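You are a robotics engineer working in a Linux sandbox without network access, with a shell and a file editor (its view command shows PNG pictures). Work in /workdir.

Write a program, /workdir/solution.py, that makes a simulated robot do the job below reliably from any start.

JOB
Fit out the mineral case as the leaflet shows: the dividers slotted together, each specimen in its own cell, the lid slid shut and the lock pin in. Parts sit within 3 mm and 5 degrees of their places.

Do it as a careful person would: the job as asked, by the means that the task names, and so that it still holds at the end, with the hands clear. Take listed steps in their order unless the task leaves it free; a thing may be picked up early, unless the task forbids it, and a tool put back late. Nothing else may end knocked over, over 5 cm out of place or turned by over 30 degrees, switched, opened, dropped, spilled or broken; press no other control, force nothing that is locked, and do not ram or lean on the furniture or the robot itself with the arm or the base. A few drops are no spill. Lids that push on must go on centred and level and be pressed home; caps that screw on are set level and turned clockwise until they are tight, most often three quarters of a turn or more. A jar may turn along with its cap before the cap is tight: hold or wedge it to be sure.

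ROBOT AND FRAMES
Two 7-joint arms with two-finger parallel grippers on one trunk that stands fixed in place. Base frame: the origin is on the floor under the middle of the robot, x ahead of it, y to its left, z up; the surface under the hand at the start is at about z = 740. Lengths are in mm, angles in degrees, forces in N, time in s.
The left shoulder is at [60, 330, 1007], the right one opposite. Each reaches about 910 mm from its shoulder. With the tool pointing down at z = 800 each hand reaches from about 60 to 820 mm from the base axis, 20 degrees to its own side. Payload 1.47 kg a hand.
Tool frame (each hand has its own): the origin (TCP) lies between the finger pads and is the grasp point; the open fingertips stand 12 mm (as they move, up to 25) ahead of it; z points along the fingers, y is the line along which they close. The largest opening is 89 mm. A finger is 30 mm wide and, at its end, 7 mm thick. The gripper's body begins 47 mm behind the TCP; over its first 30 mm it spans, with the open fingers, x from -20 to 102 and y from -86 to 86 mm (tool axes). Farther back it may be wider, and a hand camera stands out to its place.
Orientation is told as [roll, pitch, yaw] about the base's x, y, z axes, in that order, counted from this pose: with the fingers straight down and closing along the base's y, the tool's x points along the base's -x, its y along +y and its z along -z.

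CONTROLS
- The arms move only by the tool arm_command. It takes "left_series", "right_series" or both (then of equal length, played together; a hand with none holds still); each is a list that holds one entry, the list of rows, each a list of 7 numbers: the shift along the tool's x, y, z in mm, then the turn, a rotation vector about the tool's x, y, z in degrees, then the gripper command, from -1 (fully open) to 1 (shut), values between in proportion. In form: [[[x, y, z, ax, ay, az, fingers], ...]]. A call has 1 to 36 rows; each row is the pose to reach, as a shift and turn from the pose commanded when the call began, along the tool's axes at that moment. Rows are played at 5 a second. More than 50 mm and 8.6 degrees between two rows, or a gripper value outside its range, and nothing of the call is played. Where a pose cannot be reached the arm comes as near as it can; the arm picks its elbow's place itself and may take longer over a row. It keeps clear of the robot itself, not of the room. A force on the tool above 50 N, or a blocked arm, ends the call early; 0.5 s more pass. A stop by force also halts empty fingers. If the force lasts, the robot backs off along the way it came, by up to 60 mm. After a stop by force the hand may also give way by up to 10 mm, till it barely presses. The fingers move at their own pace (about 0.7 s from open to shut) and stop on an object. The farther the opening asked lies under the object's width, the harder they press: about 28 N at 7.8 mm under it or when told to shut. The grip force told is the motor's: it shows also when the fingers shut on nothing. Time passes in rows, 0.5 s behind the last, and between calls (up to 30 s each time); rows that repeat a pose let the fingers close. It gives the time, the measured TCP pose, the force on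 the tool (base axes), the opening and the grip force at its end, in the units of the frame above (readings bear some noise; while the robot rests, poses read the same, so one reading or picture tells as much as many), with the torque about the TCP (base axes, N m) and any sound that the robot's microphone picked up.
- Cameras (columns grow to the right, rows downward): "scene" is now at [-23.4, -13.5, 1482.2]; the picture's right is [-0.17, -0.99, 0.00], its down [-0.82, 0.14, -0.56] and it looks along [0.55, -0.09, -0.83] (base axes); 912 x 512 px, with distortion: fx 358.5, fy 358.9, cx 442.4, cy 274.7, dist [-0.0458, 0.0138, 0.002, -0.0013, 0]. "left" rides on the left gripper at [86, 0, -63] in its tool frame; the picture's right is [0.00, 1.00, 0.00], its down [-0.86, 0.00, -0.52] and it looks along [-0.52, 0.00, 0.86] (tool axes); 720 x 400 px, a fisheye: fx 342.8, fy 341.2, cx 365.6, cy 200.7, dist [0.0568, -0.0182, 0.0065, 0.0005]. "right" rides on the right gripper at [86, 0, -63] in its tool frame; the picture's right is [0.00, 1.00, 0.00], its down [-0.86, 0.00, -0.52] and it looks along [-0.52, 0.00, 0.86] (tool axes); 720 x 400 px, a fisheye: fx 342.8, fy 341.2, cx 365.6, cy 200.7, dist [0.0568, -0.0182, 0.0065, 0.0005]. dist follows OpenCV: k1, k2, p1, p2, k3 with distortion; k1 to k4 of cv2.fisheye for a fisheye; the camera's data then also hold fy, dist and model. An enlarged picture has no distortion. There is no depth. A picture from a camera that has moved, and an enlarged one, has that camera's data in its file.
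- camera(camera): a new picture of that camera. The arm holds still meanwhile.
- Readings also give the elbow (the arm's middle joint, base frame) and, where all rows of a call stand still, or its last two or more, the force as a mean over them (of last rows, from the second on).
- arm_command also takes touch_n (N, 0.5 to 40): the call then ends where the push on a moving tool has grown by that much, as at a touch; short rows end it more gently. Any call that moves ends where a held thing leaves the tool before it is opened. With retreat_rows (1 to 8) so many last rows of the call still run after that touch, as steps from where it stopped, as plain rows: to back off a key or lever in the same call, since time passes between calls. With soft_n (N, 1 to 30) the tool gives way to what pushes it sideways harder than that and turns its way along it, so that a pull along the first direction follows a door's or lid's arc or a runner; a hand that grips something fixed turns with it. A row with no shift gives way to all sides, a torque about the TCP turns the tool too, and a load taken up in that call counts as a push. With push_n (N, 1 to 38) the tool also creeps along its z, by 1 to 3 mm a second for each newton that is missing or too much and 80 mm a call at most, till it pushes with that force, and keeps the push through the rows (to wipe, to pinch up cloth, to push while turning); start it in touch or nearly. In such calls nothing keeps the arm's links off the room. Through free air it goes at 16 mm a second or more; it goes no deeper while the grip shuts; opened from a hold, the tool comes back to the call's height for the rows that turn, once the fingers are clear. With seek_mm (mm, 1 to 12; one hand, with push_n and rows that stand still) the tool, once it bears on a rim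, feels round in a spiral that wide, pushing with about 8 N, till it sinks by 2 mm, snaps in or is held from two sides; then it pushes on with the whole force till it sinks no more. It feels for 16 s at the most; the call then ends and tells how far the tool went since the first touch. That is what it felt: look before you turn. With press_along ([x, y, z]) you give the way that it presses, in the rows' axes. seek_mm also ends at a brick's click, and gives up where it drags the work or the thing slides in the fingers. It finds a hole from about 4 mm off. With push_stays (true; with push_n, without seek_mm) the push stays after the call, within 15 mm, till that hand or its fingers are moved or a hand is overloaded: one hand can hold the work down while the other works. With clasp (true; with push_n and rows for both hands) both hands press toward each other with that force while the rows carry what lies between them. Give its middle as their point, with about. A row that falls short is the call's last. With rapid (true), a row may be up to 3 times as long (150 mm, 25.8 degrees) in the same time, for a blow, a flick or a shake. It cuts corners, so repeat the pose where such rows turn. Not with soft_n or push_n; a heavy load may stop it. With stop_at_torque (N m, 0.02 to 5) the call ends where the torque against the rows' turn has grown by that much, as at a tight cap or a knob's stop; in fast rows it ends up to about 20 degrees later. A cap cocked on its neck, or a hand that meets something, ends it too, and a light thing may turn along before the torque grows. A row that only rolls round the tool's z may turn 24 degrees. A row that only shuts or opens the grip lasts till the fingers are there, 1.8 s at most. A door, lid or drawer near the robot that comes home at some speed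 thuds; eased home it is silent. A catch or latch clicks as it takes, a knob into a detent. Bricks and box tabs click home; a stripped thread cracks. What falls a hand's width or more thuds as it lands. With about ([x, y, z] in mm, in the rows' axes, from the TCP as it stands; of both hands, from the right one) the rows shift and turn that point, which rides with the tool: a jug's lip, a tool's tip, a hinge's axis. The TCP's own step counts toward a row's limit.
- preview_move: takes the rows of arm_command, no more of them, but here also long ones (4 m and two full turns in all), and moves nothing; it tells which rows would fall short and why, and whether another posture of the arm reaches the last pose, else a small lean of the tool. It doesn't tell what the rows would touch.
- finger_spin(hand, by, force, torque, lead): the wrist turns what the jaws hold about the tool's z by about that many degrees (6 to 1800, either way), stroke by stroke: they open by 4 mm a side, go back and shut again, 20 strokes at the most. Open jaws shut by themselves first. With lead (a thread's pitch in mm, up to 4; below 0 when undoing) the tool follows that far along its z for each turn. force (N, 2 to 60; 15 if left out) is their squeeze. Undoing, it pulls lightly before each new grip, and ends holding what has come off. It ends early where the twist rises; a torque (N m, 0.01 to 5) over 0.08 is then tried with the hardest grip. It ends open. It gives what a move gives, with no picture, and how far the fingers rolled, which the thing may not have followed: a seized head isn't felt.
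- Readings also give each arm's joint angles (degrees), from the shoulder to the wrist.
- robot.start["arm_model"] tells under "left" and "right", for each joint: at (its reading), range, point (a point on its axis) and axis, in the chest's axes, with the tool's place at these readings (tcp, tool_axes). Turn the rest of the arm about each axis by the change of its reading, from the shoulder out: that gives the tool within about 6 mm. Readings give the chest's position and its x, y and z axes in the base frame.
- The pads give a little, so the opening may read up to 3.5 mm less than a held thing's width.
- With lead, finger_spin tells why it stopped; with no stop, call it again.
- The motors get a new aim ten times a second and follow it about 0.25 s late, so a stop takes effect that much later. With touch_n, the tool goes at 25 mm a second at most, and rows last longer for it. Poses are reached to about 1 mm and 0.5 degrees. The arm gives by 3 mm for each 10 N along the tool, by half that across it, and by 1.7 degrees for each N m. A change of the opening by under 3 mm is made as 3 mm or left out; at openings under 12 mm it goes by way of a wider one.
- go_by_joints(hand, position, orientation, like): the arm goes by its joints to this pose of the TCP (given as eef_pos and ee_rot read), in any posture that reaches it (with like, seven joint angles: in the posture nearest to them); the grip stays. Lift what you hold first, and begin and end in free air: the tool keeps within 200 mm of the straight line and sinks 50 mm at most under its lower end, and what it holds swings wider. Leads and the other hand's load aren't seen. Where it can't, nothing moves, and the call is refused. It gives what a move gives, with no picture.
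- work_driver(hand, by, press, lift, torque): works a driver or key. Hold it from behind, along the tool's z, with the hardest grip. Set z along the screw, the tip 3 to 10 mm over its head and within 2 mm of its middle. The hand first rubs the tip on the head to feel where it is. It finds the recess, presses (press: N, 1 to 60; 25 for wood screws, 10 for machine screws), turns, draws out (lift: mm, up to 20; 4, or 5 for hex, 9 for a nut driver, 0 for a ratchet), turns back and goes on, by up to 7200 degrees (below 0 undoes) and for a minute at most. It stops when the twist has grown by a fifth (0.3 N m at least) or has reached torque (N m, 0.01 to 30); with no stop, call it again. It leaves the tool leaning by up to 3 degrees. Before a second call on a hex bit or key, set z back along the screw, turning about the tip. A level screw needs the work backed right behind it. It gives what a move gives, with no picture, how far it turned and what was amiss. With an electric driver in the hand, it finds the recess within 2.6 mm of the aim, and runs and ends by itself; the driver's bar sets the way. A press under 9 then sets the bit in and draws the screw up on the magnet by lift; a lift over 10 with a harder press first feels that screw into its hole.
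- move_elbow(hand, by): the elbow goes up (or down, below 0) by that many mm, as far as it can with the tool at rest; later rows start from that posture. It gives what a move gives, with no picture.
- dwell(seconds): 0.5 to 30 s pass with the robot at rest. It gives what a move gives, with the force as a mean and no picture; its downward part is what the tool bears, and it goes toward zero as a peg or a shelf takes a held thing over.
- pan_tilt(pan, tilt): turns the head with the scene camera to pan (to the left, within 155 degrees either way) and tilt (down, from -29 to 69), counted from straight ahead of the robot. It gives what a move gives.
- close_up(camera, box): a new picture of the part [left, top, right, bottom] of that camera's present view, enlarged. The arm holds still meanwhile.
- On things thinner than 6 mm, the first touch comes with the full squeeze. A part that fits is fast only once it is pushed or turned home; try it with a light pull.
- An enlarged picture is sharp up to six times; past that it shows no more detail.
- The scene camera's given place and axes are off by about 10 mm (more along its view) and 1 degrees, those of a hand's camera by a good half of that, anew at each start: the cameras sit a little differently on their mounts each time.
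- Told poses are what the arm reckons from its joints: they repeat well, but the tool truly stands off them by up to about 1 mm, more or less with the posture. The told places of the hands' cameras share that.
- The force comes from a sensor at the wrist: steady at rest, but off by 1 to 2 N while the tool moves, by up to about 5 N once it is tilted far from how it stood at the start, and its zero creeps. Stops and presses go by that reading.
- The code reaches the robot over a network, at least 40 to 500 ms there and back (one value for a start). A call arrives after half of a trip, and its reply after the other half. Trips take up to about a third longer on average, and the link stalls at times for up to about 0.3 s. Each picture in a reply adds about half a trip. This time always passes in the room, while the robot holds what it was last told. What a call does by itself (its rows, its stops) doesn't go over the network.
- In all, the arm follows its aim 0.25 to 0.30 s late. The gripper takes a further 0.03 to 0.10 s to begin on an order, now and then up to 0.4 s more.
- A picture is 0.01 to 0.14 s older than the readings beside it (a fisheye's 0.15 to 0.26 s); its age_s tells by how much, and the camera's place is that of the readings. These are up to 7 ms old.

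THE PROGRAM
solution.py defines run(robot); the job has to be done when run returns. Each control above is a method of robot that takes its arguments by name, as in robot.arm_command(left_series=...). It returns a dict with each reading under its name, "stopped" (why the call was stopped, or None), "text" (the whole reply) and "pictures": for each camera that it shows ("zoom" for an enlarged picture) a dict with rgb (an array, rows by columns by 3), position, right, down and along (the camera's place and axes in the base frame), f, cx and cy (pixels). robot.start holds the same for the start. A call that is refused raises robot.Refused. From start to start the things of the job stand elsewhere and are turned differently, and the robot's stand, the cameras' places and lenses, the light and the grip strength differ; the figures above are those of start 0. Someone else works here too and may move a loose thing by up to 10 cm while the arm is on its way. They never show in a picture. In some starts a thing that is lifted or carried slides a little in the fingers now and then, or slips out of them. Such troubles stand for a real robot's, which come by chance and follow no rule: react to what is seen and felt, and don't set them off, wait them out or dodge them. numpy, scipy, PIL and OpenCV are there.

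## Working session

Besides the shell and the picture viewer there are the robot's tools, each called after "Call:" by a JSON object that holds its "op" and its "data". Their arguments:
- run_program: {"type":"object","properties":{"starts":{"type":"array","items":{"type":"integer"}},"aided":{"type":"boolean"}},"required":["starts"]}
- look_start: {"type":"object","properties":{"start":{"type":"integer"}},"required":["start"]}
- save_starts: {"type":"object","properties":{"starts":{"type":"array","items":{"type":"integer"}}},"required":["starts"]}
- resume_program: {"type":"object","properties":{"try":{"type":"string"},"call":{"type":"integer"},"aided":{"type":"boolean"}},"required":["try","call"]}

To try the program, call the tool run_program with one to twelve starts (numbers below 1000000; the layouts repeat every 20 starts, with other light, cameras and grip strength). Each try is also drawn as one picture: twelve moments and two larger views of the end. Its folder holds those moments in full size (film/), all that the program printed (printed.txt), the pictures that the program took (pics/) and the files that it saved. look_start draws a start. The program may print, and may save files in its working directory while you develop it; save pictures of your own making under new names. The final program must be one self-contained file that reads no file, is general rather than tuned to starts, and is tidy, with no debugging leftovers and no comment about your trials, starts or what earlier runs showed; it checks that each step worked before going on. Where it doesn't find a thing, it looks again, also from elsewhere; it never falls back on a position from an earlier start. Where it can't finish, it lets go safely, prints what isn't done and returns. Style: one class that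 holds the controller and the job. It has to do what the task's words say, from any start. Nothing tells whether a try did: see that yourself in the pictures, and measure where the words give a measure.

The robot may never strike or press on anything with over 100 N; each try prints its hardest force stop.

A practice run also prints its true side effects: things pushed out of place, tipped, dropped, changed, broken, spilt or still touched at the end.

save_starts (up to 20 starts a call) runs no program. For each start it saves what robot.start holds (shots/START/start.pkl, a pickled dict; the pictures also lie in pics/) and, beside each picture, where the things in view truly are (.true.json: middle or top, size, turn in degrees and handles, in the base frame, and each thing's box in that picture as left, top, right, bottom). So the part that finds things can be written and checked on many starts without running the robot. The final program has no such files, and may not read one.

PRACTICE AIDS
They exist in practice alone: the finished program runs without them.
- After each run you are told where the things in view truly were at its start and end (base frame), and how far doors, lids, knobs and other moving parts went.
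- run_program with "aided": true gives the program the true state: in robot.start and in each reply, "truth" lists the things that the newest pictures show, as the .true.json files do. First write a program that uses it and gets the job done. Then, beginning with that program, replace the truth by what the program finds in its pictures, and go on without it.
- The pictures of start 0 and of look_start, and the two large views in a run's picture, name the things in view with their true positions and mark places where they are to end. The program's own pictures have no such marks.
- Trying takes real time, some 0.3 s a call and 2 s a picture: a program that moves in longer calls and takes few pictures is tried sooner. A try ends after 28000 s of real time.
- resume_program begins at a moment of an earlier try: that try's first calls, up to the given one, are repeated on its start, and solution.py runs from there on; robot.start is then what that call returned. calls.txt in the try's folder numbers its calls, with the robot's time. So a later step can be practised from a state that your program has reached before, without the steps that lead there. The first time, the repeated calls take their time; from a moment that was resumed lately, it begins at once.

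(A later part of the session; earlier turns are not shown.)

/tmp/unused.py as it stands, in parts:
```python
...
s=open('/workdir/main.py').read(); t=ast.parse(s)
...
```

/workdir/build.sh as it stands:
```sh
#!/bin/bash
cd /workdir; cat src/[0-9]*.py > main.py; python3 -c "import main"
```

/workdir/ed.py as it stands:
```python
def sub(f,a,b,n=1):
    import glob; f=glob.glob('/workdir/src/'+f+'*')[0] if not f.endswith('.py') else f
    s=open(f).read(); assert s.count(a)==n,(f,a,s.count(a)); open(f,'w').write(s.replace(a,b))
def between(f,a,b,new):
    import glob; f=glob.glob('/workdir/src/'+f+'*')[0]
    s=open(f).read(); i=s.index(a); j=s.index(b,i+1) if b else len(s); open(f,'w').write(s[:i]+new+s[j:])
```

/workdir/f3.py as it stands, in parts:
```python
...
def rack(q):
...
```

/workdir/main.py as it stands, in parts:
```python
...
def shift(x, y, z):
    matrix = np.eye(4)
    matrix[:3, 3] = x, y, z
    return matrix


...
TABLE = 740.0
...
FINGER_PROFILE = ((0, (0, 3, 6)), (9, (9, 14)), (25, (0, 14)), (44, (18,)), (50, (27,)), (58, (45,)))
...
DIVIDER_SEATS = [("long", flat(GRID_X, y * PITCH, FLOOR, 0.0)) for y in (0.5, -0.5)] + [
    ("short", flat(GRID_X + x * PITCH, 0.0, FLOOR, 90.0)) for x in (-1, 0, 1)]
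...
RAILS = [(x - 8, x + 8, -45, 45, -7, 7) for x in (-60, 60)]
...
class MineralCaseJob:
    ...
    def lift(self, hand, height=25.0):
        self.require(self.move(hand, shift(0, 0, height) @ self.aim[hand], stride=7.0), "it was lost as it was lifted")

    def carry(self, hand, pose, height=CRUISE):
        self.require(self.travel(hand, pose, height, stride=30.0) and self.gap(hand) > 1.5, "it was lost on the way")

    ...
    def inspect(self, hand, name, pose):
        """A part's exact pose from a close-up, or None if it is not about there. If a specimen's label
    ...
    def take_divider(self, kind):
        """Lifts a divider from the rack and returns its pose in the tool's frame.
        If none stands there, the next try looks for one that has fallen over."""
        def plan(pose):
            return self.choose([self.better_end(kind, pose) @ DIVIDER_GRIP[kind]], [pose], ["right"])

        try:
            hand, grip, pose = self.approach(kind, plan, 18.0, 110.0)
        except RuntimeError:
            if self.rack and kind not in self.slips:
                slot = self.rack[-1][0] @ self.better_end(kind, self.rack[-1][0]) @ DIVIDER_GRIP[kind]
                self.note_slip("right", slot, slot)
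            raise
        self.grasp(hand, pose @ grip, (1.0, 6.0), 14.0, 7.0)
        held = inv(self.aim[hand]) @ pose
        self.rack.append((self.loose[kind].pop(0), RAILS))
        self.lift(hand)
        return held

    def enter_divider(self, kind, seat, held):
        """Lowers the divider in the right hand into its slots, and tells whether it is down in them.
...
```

View /workdir/pics/a.png

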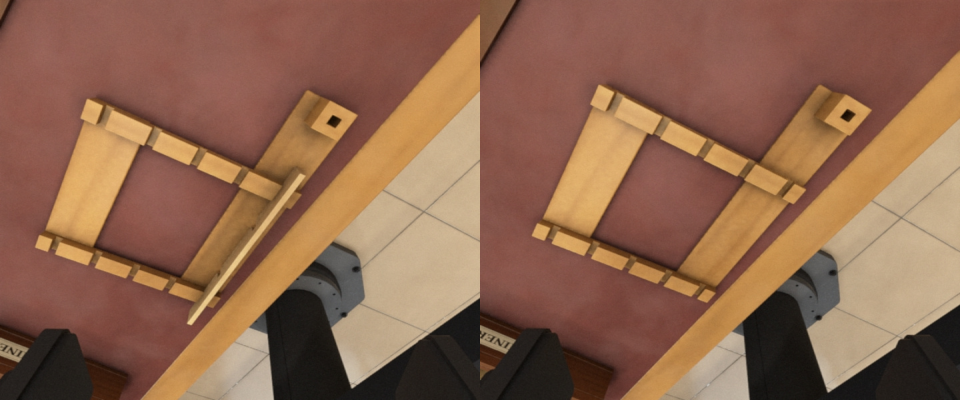

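```bash
cd /workdir; cat > /tmp/e.py <<'E'
from ed import *
sub('80','''        self.rack.append((self.loose[kind].pop(0), RAILS))
        self.lift(hand)
''','''        self.rack.append((self.loose[kind].pop(0), RAILS))
        self.lift(hand)
        if self.seated == len(DIVIDER_SEATS) - 1:
            self.carry(hand, shift(*(self.rack[0][0] - pose)[:2, 3], 10.0) @ self.aim[hand], TABLE)
''')
sub('80','''        """Lifts a divider from the rack and returns its pose in the tool's frame.
        If none stands there, the next try looks for one that has fallen over."""
''','''        """Lifts a divider from the rack and returns its pose in the tool's frame. The last one is kept low
        till it is well away from the table's edge. If none stands there, the next try looks for a fallen one."""
''')
E
PYTHONPATH=. python3 /tmp/e.py; ./build.sh; awk 'length>120' main.py; python3 /tmp/unused.py
cat > solution.py <<'E'
import sys; sys.path.insert(0,'/workdir')
from drop import *
class Mix(Rescue):
    def attempt(s,step,*a):
        n=step.__name__; s.window=(0.55,1) if n=='place_specimen' else (0,1)
        s.p={'place_specimen':0.5,'seat_divider':1.0 if a==(4,) else 0.1,'slide_lid':0.3,'lock_lid':0.3}; return super().attempt(step,*a)
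def run(robot): Mix(robot,{}).run()
E
```

```text
fn run
def __init__
```

Call:
{"op": "run_program", "data": {"starts": [101,104,112,114,102,118], "aided": true}}

```text
start 101: the program ran to its end; ended at 1986 s after 986 calls; force stops 0; side effects: none; picture: runs/062_start101/film.png
truly, at the start (base frame, mm): mineral case middle [599.0, -158.0, 765.0], turned -90.0 degrees; short divider middle [432.0, -458.0, 757.0], turned -98.0 degrees; short divider middle [462.0, -462.0, 757.0], turned -98.0 degrees; short divider middle [491.0, -466.0, 757.0], turned -98.0 degrees; long divider middle [521.0, -470.0, 757.0], turned -98.0 degrees; long divider middle [551.0, -474.0, 757.0], turned -98.0 degrees; pyrite specimen middle [580.0, 182.0, 755.0], turned 171.0 degrees; malachite specimen middle [455.0, -101.0, 755.0], turned 5.0 degrees; quartz specimen middle [615.0, 313.0, 755.0], turned -125.0 degrees; garnet specimen middle [774.0, -192.0, 753.0], turned -96.0 degrees; lapis specimen middle [777.0, -111.0, 754.0], turned 152.0 degrees; calcite specimen middle [673.0, 98.0, 753.0], turned -115.0 degrees; obsidian specimen middle [473.0, 194.0, 755.0], turned 81.0 degrees; sulphur specimen middle [433.0, -3.0, 755.0], turned -51.0 degrees; amethyst specimen middle [735.0, 324.0, 755.0], turned -173.0 degrees; galena specimen middle [750.0, 2.0, 754.0], turned -167.0 degrees
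truly, at the end (base frame, mm): mineral case middle [603.0, 68.0, 765.0], turned -112.0 degrees; short divider middle [584.0, 21.0, 757.0], turned -22.0 degrees; short divider middle [624.0, 121.0, 757.0], turned -22.0 degrees; short divider middle [604.0, 71.0, 757.0], turned -22.0 degrees; long divider middle [630.0, 61.0, 757.0], turned 68.0 degrees; long divider middle [579.0, 81.0, 757.0], turned 68.0 degrees; pyrite specimen middle [685.0, 125.0, 762.0], turned -112.0 degrees; malachite specimen middle [664.0, 74.0, 762.0], turned -112.0 degrees; quartz specimen middle [644.0, 24.0, 762.0], turned -112.0 degrees; garnet specimen middle [625.0, -26.0, 760.0], turned -112.0 degrees; lapis specimen middle [634.0, 145.0, 761.0], turned -112.0 degrees; calcite specimen middle [615.0, 95.0, 760.0], turned -112.0 degrees; obsidian specimen middle [595.0, 45.0, 762.0], turned -112.0 degrees; sulphur specimen middle [575.0, -5.0, 762.0], turned -113.0 degrees; amethyst specimen middle [585.0, 166.0, 762.0], turned -112.0 degrees; galena specimen middle [564.0, 116.0, 761.0], turned -112.0 degrees
seat_divider(4,): it was lost on the way.
place_specimen('pyrite',): it was lost on the way.
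place_specimen('malachite',): it was lost on the way.
place_specimen('obsidian',): it was lost on the way.
place_specimen('obsidian',): the obsidian is not upright yet.
place_specimen('obsidian',): it was lost on the way.
place_specimen('sulphur',): it was lost on the way.
place_specimen('sulphur',): the sulphur is not upright yet.
place_specimen('amethyst',): it was lost on the way.
place_specimen('amazonite',): it was lost on the way.
lock_lid(): it was lost on the way.
The case is fitted out and locked.

start 104: the program ran to its end; ended at 1339 s after 667 calls; force stops 0; side effects: none; picture: runs/062_start104/film.png
truly, at the start (base frame, mm): mineral case middle [403.0, -202.0, 765.0], turned -102.0 degrees; short divider middle [287.0, -451.0, 757.0], turned -101.0 degrees; short divider middle [317.0, -457.0, 757.0], turned -101.0 degrees; short divider middle [346.0, -462.0, 757.0], turned -101.0 degrees; long divider middle [376.0, -468.0, 757.0], turned -101.0 degrees; long divider middle [405.0, -474.0, 757.0], turned -101.0 degrees; pyrite specimen middle [355.0, 186.0, 755.0], turned -115.0 degrees; malachite specimen middle [311.0, 100.0, 755.0], turned -85.0 degrees; quartz specimen middle [321.0, 305.0, 755.0], turned -127.0 degrees; garnet specimen middle [435.0, 132.0, 753.0], turned 81.0 degrees; lapis specimen middle [418.0, -19.0, 754.0], turned -15.0 degrees; calcite specimen middle [516.0, 74.0, 753.0], turned -123.0 degrees; obsidian specimen middle [414.0, 317.0, 755.0], turned 68.0 degrees; sulphur specimen middle [609.0, 11.0, 755.0], turned -180.0 degrees; amethyst specimen middle [532.0, 218.0, 755.0], turned 49.0 degrees; galena specimen middle [634.0, -104.0, 754.0], turned -143.0 degrees
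truly, at the end (base frame, mm): mineral case middle [404.0, -202.0, 765.0], turned -103.0 degrees; short divider middle [394.0, -251.0, 757.0], turned -13.0 degrees; short divider middle [417.0, -145.0, 757.0], turned -13.0 degrees; short divider middle [405.0, -198.0, 757.0], turned -13.0 degrees; long divider middle [379.0, -192.0, 757.0], turned 77.0 degrees; long divider middle [432.0, -204.0, 757.0], turned 77.0 degrees; pyrite specimen middle [476.0, -131.0, 762.0], turned -103.0 degrees; malachite specimen middle [464.0, -184.0, 762.0], turned -103.0 degrees; quartz specimen middle [451.0, -236.0, 762.0], turned -102.0 degrees; garnet specimen middle [440.0, -290.0, 760.0], turned -102.0 degrees; lapis specimen middle [423.0, -119.0, 761.0], turned -103.0 degrees; calcite specimen middle [412.0, -172.0, 760.0], turned -103.0 degrees; obsidian specimen middle [400.0, -225.0, 762.0], turned -103.0 degrees; sulphur specimen middle [388.0, -278.0, 762.0], turned -103.0 degrees; amethyst specimen middle [370.0, -107.0, 762.0], turned -102.0 degrees; galena specimen middle [360.0, -160.0, 761.0], turned -103.0 degrees
seat_divider(4,): it was lost on the way.
place_specimen('quartz',): it was lost on the way.
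place_specimen('calcite',): it was lost on the way.
place_specimen('obsidian',): it was lost on the way.
slide_lid(): it was lost on the way.
The case is fitted out and locked.

start 112: the program ran to its end; ended at 1664 s after 752 calls; force stops 0; side effects: none; picture: runs/062_start112/film.png
truly, at the start (base frame, mm): mineral case middle [542.0, -240.0, 765.0], turned -177.0 degrees; short divider middle [322.0, -477.0, 757.0], turned -88.0 degrees; short divider middle [352.0, -476.0, 757.0], turned -88.0 degrees; short divider middle [382.0, -475.0, 757.0], turned -88.0 degrees; long divider middle [412.0, -474.0, 757.0], turned -88.0 degrees; long divider middle [442.0, -473.0, 757.0], turned -88.0 degrees; pyrite specimen middle [498.0, 58.0, 755.0], turned -71.0 degrees; malachite specimen middle [324.0, 130.0, 755.0], turned 50.0 degrees; quartz specimen middle [422.0, 38.0, 755.0], turned -101.0 degrees; garnet specimen middle [528.0, -100.0, 753.0], turned -8.0 degrees; lapis specimen middle [443.0, 235.0, 754.0], turned -60.0 degrees; calcite specimen middle [604.0, 24.0, 753.0], turned -109.0 degrees; obsidian specimen middle [321.0, 49.0, 755.0], turned 162.0 degrees; sulphur specimen middle [365.0, -119.0, 755.0], turned 178.0 degrees; amethyst specimen middle [457.0, 152.0, 755.0], turned -46.0 degrees; galena specimen middle [581.0, 166.0, 754.0], turned 161.0 degrees
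truly, at the end (base frame, mm): mineral case middle [523.0, -183.0, 765.0], turned 112.0 degrees; short divider middle [504.0, -136.0, 757.0], turned 22.0 degrees; short divider middle [544.0, -237.0, 757.0], turned -158.0 degrees; short divider middle [524.0, -187.0, 757.0], turned 22.0 degrees; long divider middle [549.0, -177.0, 757.0], turned -68.0 degrees; long divider middle [499.0, -197.0, 757.0], turned -68.0 degrees; pyrite specimen middle [504.0, -282.0, 762.0], turned 111.0 degrees; malachite specimen middle [484.0, -231.0, 762.0], turned 112.0 degrees; quartz specimen middle [464.0, -181.0, 762.0], turned 112.0 degrees; garnet specimen middle [444.0, -131.0, 760.0], turned 112.0 degrees; lapis specimen middle [554.0, -262.0, 761.0], turned 111.0 degrees; calcite specimen middle [535.0, -211.0, 760.0], turned 111.0 degrees; obsidian specimen middle [514.0, -161.0, 762.0], turned 111.0 degrees; sulphur specimen middle [493.0, -112.0, 762.0], turned 112.0 degrees; amethyst specimen middle [605.0, -242.0, 762.0], turned 111.0 degrees; galena specimen middle [585.0, -192.0, 761.0], turned 111.0 degrees
seat_divider(2,): it was lost on the way.
seat_divider(4,): it was lost on the way.
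place_specimen('malachite',): the fingers missed it.
place_specimen('malachite',): it was lost on the way.
place_specimen('garnet',): it was lost on the way.
place_specimen('lapis',): it was lost on the way.
place_specimen('galena',): it was lost on the way.
place_specimen('rhodonite',): it was lost on the way.
The case is fitted out and locked.

start 114: the program ran to its end; ended at 3360 s after 1624 calls; force stops 0; side effects: mc rhodonite on the floor; picture: runs/062_start114/film.png
truly, at the start (base frame, mm): mineral case middle [591.0, -205.0, 765.0], turned -91.0 degrees; short divider middle [440.0, -461.0, 757.0], turned -91.0 degrees; short divider middle [470.0, -462.0, 757.0], turned -91.0 degrees; short divider middle [500.0, -462.0, 757.0], turned -91.0 degrees; long divider middle [530.0, -463.0, 757.0], turned -91.0 degrees; long divider middle [560.0, -464.0, 757.0], turned -91.0 degrees; pyrite specimen middle [615.0, 326.0, 755.0], turned -53.0 degrees; malachite specimen middle [568.0, 102.0, 755.0], turned 94.0 degrees; quartz specimen middle [530.0, 278.0, 755.0], turned -147.0 degrees; garnet specimen middle [634.0, -11.0, 753.0], turned -92.0 degrees; lapis specimen middle [460.0, 19.0, 754.0], turned -44.0 degrees; calcite specimen middle [671.0, 81.0, 753.0], turned -58.0 degrees; obsidian specimen middle [523.0, 196.0, 755.0], turned -70.0 degrees; sulphur specimen middle [436.0, -92.0, 755.0], turned 83.0 degrees; amethyst specimen middle [743.0, -22.0, 755.0], turned -36.0 degrees; galena specimen middle [741.0, -245.0, 754.0], turned -43.0 degrees
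truly, at the end (base frame, mm): mineral case middle [592.0, -205.0, 765.0], turned -91.0 degrees; short divider middle [592.0, -255.0, 757.0], turned -1.0 degrees; short divider middle [593.0, -147.0, 757.0], turned -1.0 degrees; short divider middle [593.0, -201.0, 757.0], turned -1.0 degrees; long divider middle [566.0, -201.0, 757.0], turned 89.0 degrees; long divider middle [620.0, -201.0, 757.0], turned 89.0 degrees; pyrite specimen middle [648.0, -121.0, 762.0], turned -91.0 degrees; malachite specimen middle [647.0, -175.0, 762.0], turned -91.0 degrees; quartz specimen middle [646.0, -229.0, 762.0], turned -91.0 degrees; garnet specimen middle [646.0, -283.0, 760.0], turned -91.0 degrees; lapis specimen middle [593.0, -121.0, 761.0], turned -89.0 degrees; calcite specimen middle [593.0, -174.0, 760.0], turned -92.0 degrees; obsidian specimen middle [591.0, -230.0, 762.0], turned -91.0 degrees; sulphur specimen middle [591.0, -283.0, 762.0], turned -91.0 degrees; amethyst specimen middle [540.0, -120.0, 762.0], turned -91.0 degrees; galena specimen middle [539.0, -174.0, 761.0], turned -91.0 degrees
seat_divider(4,): it was lost on the way.
place_specimen('pyrite',): it was lost on the way.
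place_specimen('pyrite',): the pyrite is not upright yet.
place_specimen('quartz',): it was lost on the way.
place_specimen('calcite',): it was lost on the way.
place_specimen('obsidian',): it was lost on the way.
place_specimen('amethyst',): it was lost on the way.
place_specimen('galena',): it was lost on the way.
place_specimen('galena',): it is nowhere to be seen within reach.
place_specimen('galena',): it does not go into its cell.
place_specimen('rhodonite',): it was lost on the way.
place_specimen('rhodonite',): it is nowhere to be seen within reach.
place_specimen('rhodonite',): it is nowhere to be seen within reach.
place_specimen('rhodonite',): it is nowhere to be seen within reach.
place_specimen('rhodonite',): it is nowhere to be seen within reach.
place_specimen('rhodonite',): it is nowhere to be seen within reach.
place_specimen('rhodonite',): it is nowhere to be seen within reach.
place_specimen('rhodonite',): it is nowhere to be seen within reach.
place_specimen('rhodonite',): it is nowhere to be seen within reach.
place_specimen('rhodonite',): it is nowhere to be seen within reach.
place_specimen('rhodonite',): it is nowhere to be seen within reach.
place_specimen('rhodonite',): it is nowhere to be seen within reach.
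Not done: rhodonite, amazonite, the lid, the pin

start 102: the program ran to its end; ended at 1895 s after 919 calls; force stops 0; side effects: none; picture: runs/062_start102/film.png
truly, at the start (base frame, mm): mineral case middle [574.0, -147.0, 765.0], turned -8.0 degrees; short divider middle [438.0, -431.0, 757.0], turned -88.0 degrees; short divider middle [468.0, -430.0, 757.0], turned -88.0 degrees; short divider middle [498.0, -429.0, 757.0], turned -88.0 degrees; long divider middle [528.0, -428.0, 757.0], turned -88.0 degrees; long divider middle [558.0, -427.0, 757.0], turned -88.0 degrees; pyrite specimen middle [599.0, 356.0, 755.0], turned 179.0 degrees; malachite specimen middle [592.0, 83.0, 755.0], turned -162.0 degrees; quartz specimen middle [638.0, 5.0, 755.0], turned -91.0 degrees; garnet specimen middle [423.0, 360.0, 753.0], turned 27.0 degrees; lapis specimen middle [611.0, 233.0, 754.0], turned -24.0 degrees; calcite specimen middle [635.0, 162.0, 753.0], turned -89.0 degrees; obsidian specimen middle [739.0, 335.0, 755.0], turned -160.0 degrees; sulphur specimen middle [691.0, 69.0, 755.0], turned -179.0 degrees; amethyst specimen middle [494.0, 126.0, 755.0], turned 95.0 degrees; galena specimen middle [509.0, 367.0, 754.0], turned 151.0 degrees
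truly, at the end (base frame, mm): mineral case middle [580.0, -142.0, 765.0], turned 98.0 degrees; short divider middle [574.0, -92.0, 757.0], turned 7.0 degrees; short divider middle [587.0, -200.0, 757.0], turned -173.0 degrees; short divider middle [580.0, -145.0, 757.0], turned -172.0 degrees; long divider middle [607.0, -142.0, 757.0], turned 97.0 degrees; long divider middle [553.0, -149.0, 757.0], turned 97.0 degrees; pyrite specimen middle [536.0, -233.0, 762.0], turned 98.0 degrees; malachite specimen middle [530.0, -179.0, 762.0], turned 98.0 degrees; quartz specimen middle [523.0, -124.0, 762.0], turned 97.0 degrees; garnet specimen middle [518.0, -72.0, 760.0], turned 97.0 degrees; lapis specimen middle [591.0, -226.0, 761.0], turned 97.0 degrees; calcite specimen middle [584.0, -170.0, 760.0], turned 97.0 degrees; obsidian specimen middle [577.0, -118.0, 762.0], turned 97.0 degrees; sulphur specimen middle [571.0, -64.0, 762.0], turned 97.0 degrees; amethyst specimen middle [644.0, -219.0, 762.0], turned 97.0 degrees; galena specimen middle [637.0, -165.0, 761.0], turned 97.0 degrees
seat_divider(4,): it was lost on the way.
place_specimen('pyrite',): it was lost on the way.
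place_specimen('malachite',): it was lost on the way.
place_specimen('garnet',): it was lost on the way.
place_specimen('lapis',): it was lost on the way.
place_specimen('obsidian',): it was lost on the way.
place_specimen('amethyst',): it was lost on the way.
place_specimen('galena',): it was lost on the way.
lock_lid(): it was lost on the way.
The case is fitted out and locked.

start 118: the program ran to its end; ended at 2128 s after 1007 calls; force stops 0; side effects: none; picture: runs/062_start118/film.png
truly, at the start (base frame, mm): mineral case middle [529.0, -209.0, 765.0], turned -85.0 degrees; short divider middle [352.0, -523.0, 757.0], turned -88.0 degrees; short divider middle [382.0, -522.0, 757.0], turned -88.0 degrees; short divider middle [412.0, -521.0, 757.0], turned -88.0 degrees; long divider middle [442.0, -520.0, 757.0], turned -88.0 degrees; long divider middle [472.0, -519.0, 757.0], turned -88.0 degrees; pyrite specimen middle [625.0, 301.0, 755.0], turned -36.0 degrees; malachite specimen middle [322.0, 86.0, 755.0], turned 161.0 degrees; quartz specimen middle [404.0, 152.0, 755.0], turned 79.0 degrees; garnet specimen middle [334.0, -292.0, 753.0], turned 126.0 degrees; lapis specimen middle [374.0, -207.0, 754.0], turned -123.0 degrees; calcite specimen middle [474.0, 79.0, 753.0], turned -105.0 degrees; obsidian specimen middle [472.0, 301.0, 755.0], turned -13.0 degrees; sulphur specimen middle [587.0, -29.0, 755.0], turned 107.0 degrees; amethyst specimen middle [491.0, -8.0, 755.0], turned -111.0 degrees; galena specimen middle [479.0, 219.0, 754.0], turned 28.0 degrees
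truly, at the end (base frame, mm): mineral case middle [529.0, -208.0, 765.0], turned -85.0 degrees; short divider middle [533.0, -258.0, 757.0], turned 5.0 degrees; short divider middle [524.0, -151.0, 757.0], turned 5.0 degrees; short divider middle [529.0, -205.0, 757.0], turned 5.0 degrees; long divider middle [556.0, -202.0, 757.0], turned 95.0 degrees; long divider middle [501.0, -207.0, 757.0], turned 95.0 degrees; pyrite specimen middle [576.0, -119.0, 762.0], turned -86.0 degrees; malachite specimen middle [580.0, -173.0, 762.0], turned -85.0 degrees; quartz specimen middle [585.0, -227.0, 762.0], turned -85.0 degrees; garnet specimen middle [589.0, -282.0, 760.0], turned -85.0 degrees; lapis specimen middle [522.0, -124.0, 761.0], turned -85.0 degrees; calcite specimen middle [526.0, -177.0, 760.0], turned -85.0 degrees; obsidian specimen middle [531.0, -232.0, 762.0], turned -85.0 degrees; sulphur specimen middle [535.0, -285.0, 762.0], turned -85.0 degrees; amethyst specimen middle [469.0, -128.0, 762.0], turned -86.0 degrees; galena specimen middle [473.0, -181.0, 761.0], turned -84.0 degrees
seat_divider(0,): it was lost on the way.
seat_divider(4,): it was lost on the way.
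place_specimen('pyrite',): it was lost on the way.
place_specimen('malachite',): it was lost on the way.
place_specimen('garnet',): it was lost on the way.
place_specimen('garnet',): the fingers met something on their way down.
place_specimen('lapis',): it was lost on the way.
place_specimen('calcite',): it was lost on the way.
place_specimen('obsidian',): it was lost on the way.
place_specimen('sulphur',): it was lost on the way.
place_specimen('amethyst',): it was lost on the way.
place_specimen('amethyst',): it was lost on the way.
place_specimen('galena',): it was lost on the way.
slide_lid(): it was lost on the way.
The case is fitted out and locked.
```

```bash
cd /workdir; ./lq 062_start114 "place_specimen ..rhodonite" 26 | cut -c1-165; grep -n "thud" runs/062_start114/log.txt | tail -2 | cut -c1-200; cp solution.py sol_mix.py
```

```text
   ===== place_specimen ('rhodonite',) after call 812 real 1934
#813 right=22 -> [410.4, 270.2, 841.0] [0.1, 0.2, 97.3] F[-1.0, -0.2, -0.1]  gap 46.1  
#815 close_up right
   find inspect (419.3 277.6 740.0 | yaw 96.99 tilt 0.0) moved [-2.  -0.1 -0.   0.   0.   0.1] score 1.00/130
#816 right=14 -> [418.6, 275.8, 842.6] [0.1, 0.2, -172.8] F[-1.0, -0.2, -0.1]  gap 46.1  
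#818 close_up right
   find inspect (419.7 277.8 740.5 | yaw -173.00 tilt 0.0) moved [-0.4 -0.2  0.5  0.   0.   0. ] score 1.00/130
#819 right=17 touch_n=5.0 -> [419.9, 274.9, 777.2] [0.0, 0.2, -172.9] F[-1.0, 0.2, -0.1]  gap 46.1  
#820 right=3 -> [419.7, 275.1, 777.2] [0.0, 0.2, -172.9] F[-1.0, -0.2, -0.1]  gap 27.6  
#821 right=3 -> [419.6, 274.9, 792.8] [0.0, 0.2, -172.9] F[-0.8, -0.1, -0.5]  gap 27.6  
#823 close_up right
   DROP at row 16 of 22 (510.9 -115.4 845.0 | yaw -108.70 tilt 0.0)
#824 right=21 -> [536.8, -228.0, 843.2] [0.0, 0.4, -90.2] F[-0.9, 0.0, -0.2]  gap 39.6  EX ['heard: thud']
#825 right=4 -> [536.2, -229.2, 842.6] [0.0, 0.3, -90.3] F[-1.0, 0.0, -0.2]  gap 0.0  
   TROUBLE it was lost on the way
#826 right=3 -> [536.2, -229.2, 842.6] [0.0, 0.3, -90.3] F[-1.0, 0.2, -0.1]  gap 7.9  
#827 right=5 -> [537.0, -229.4, 903.2] [0.0, 0.3, -90.4] F[-0.8, -0.1, -0.2]  gap 7.9  
#828 right=12 -> [400.1, -328.7, 1000.4] [-0.2, -0.1, 179.7] F[-1.2, 0.2, 0.0]  gap 7.9  
#839 right=15 -> [501.0, -215.7, 931.1] [0.0, 0.0, 64.1] F[-0.7, 0.0, 0.2]  gap 88.3  
#841 close_up right
#842 right=12 -> [567.4, -190.2, 929.2] [0.0, -0.1, 154.0] F[-0.9, 0.2, -0.2]  gap 88.3  
#844 close_up right
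#845 right=12 -> [543.6, -126.9, 930.4] [0.1, 0.2, -115.9] F[-1.3, -0.3, -0.6]  gap 88.3  
#847 close_up right
#848 right=12 -> [478.3, -150.1, 929.8] [0.3, 0.0, -26.0] F[-1.2, 0.2, -0.3]  gap 88.3  
#850 close_up right
1033:#824 t1819.0  right=21 -> [536.8, -228.0, 843.2] [0.0, 0.4, -90.2] F[-0.9, 0.0, -0.2]  gap 39.6 q[0, 13, 12, 123, -4, 44, -75]  EX ['heard: thud']
```

```bash
cd /workdir; ./build.sh; cp main.py solution.py; cp main.py main063.py; wc -l solution.py; grep -n -i "truth\|open(\|pickle\|debug\|trial run\|TODO\|print(" solution.py | cut -c1-160
```

```text
2001 solution.py
1967:                print(f"It could not be put back: {trouble}.")
1984:                print(f"{step.__name__}{arguments}: {trouble}.")
1997:        print("Not done: " + ", ".join(step[0] for step in steps) if steps else "The case is fitted out and locked.")
```

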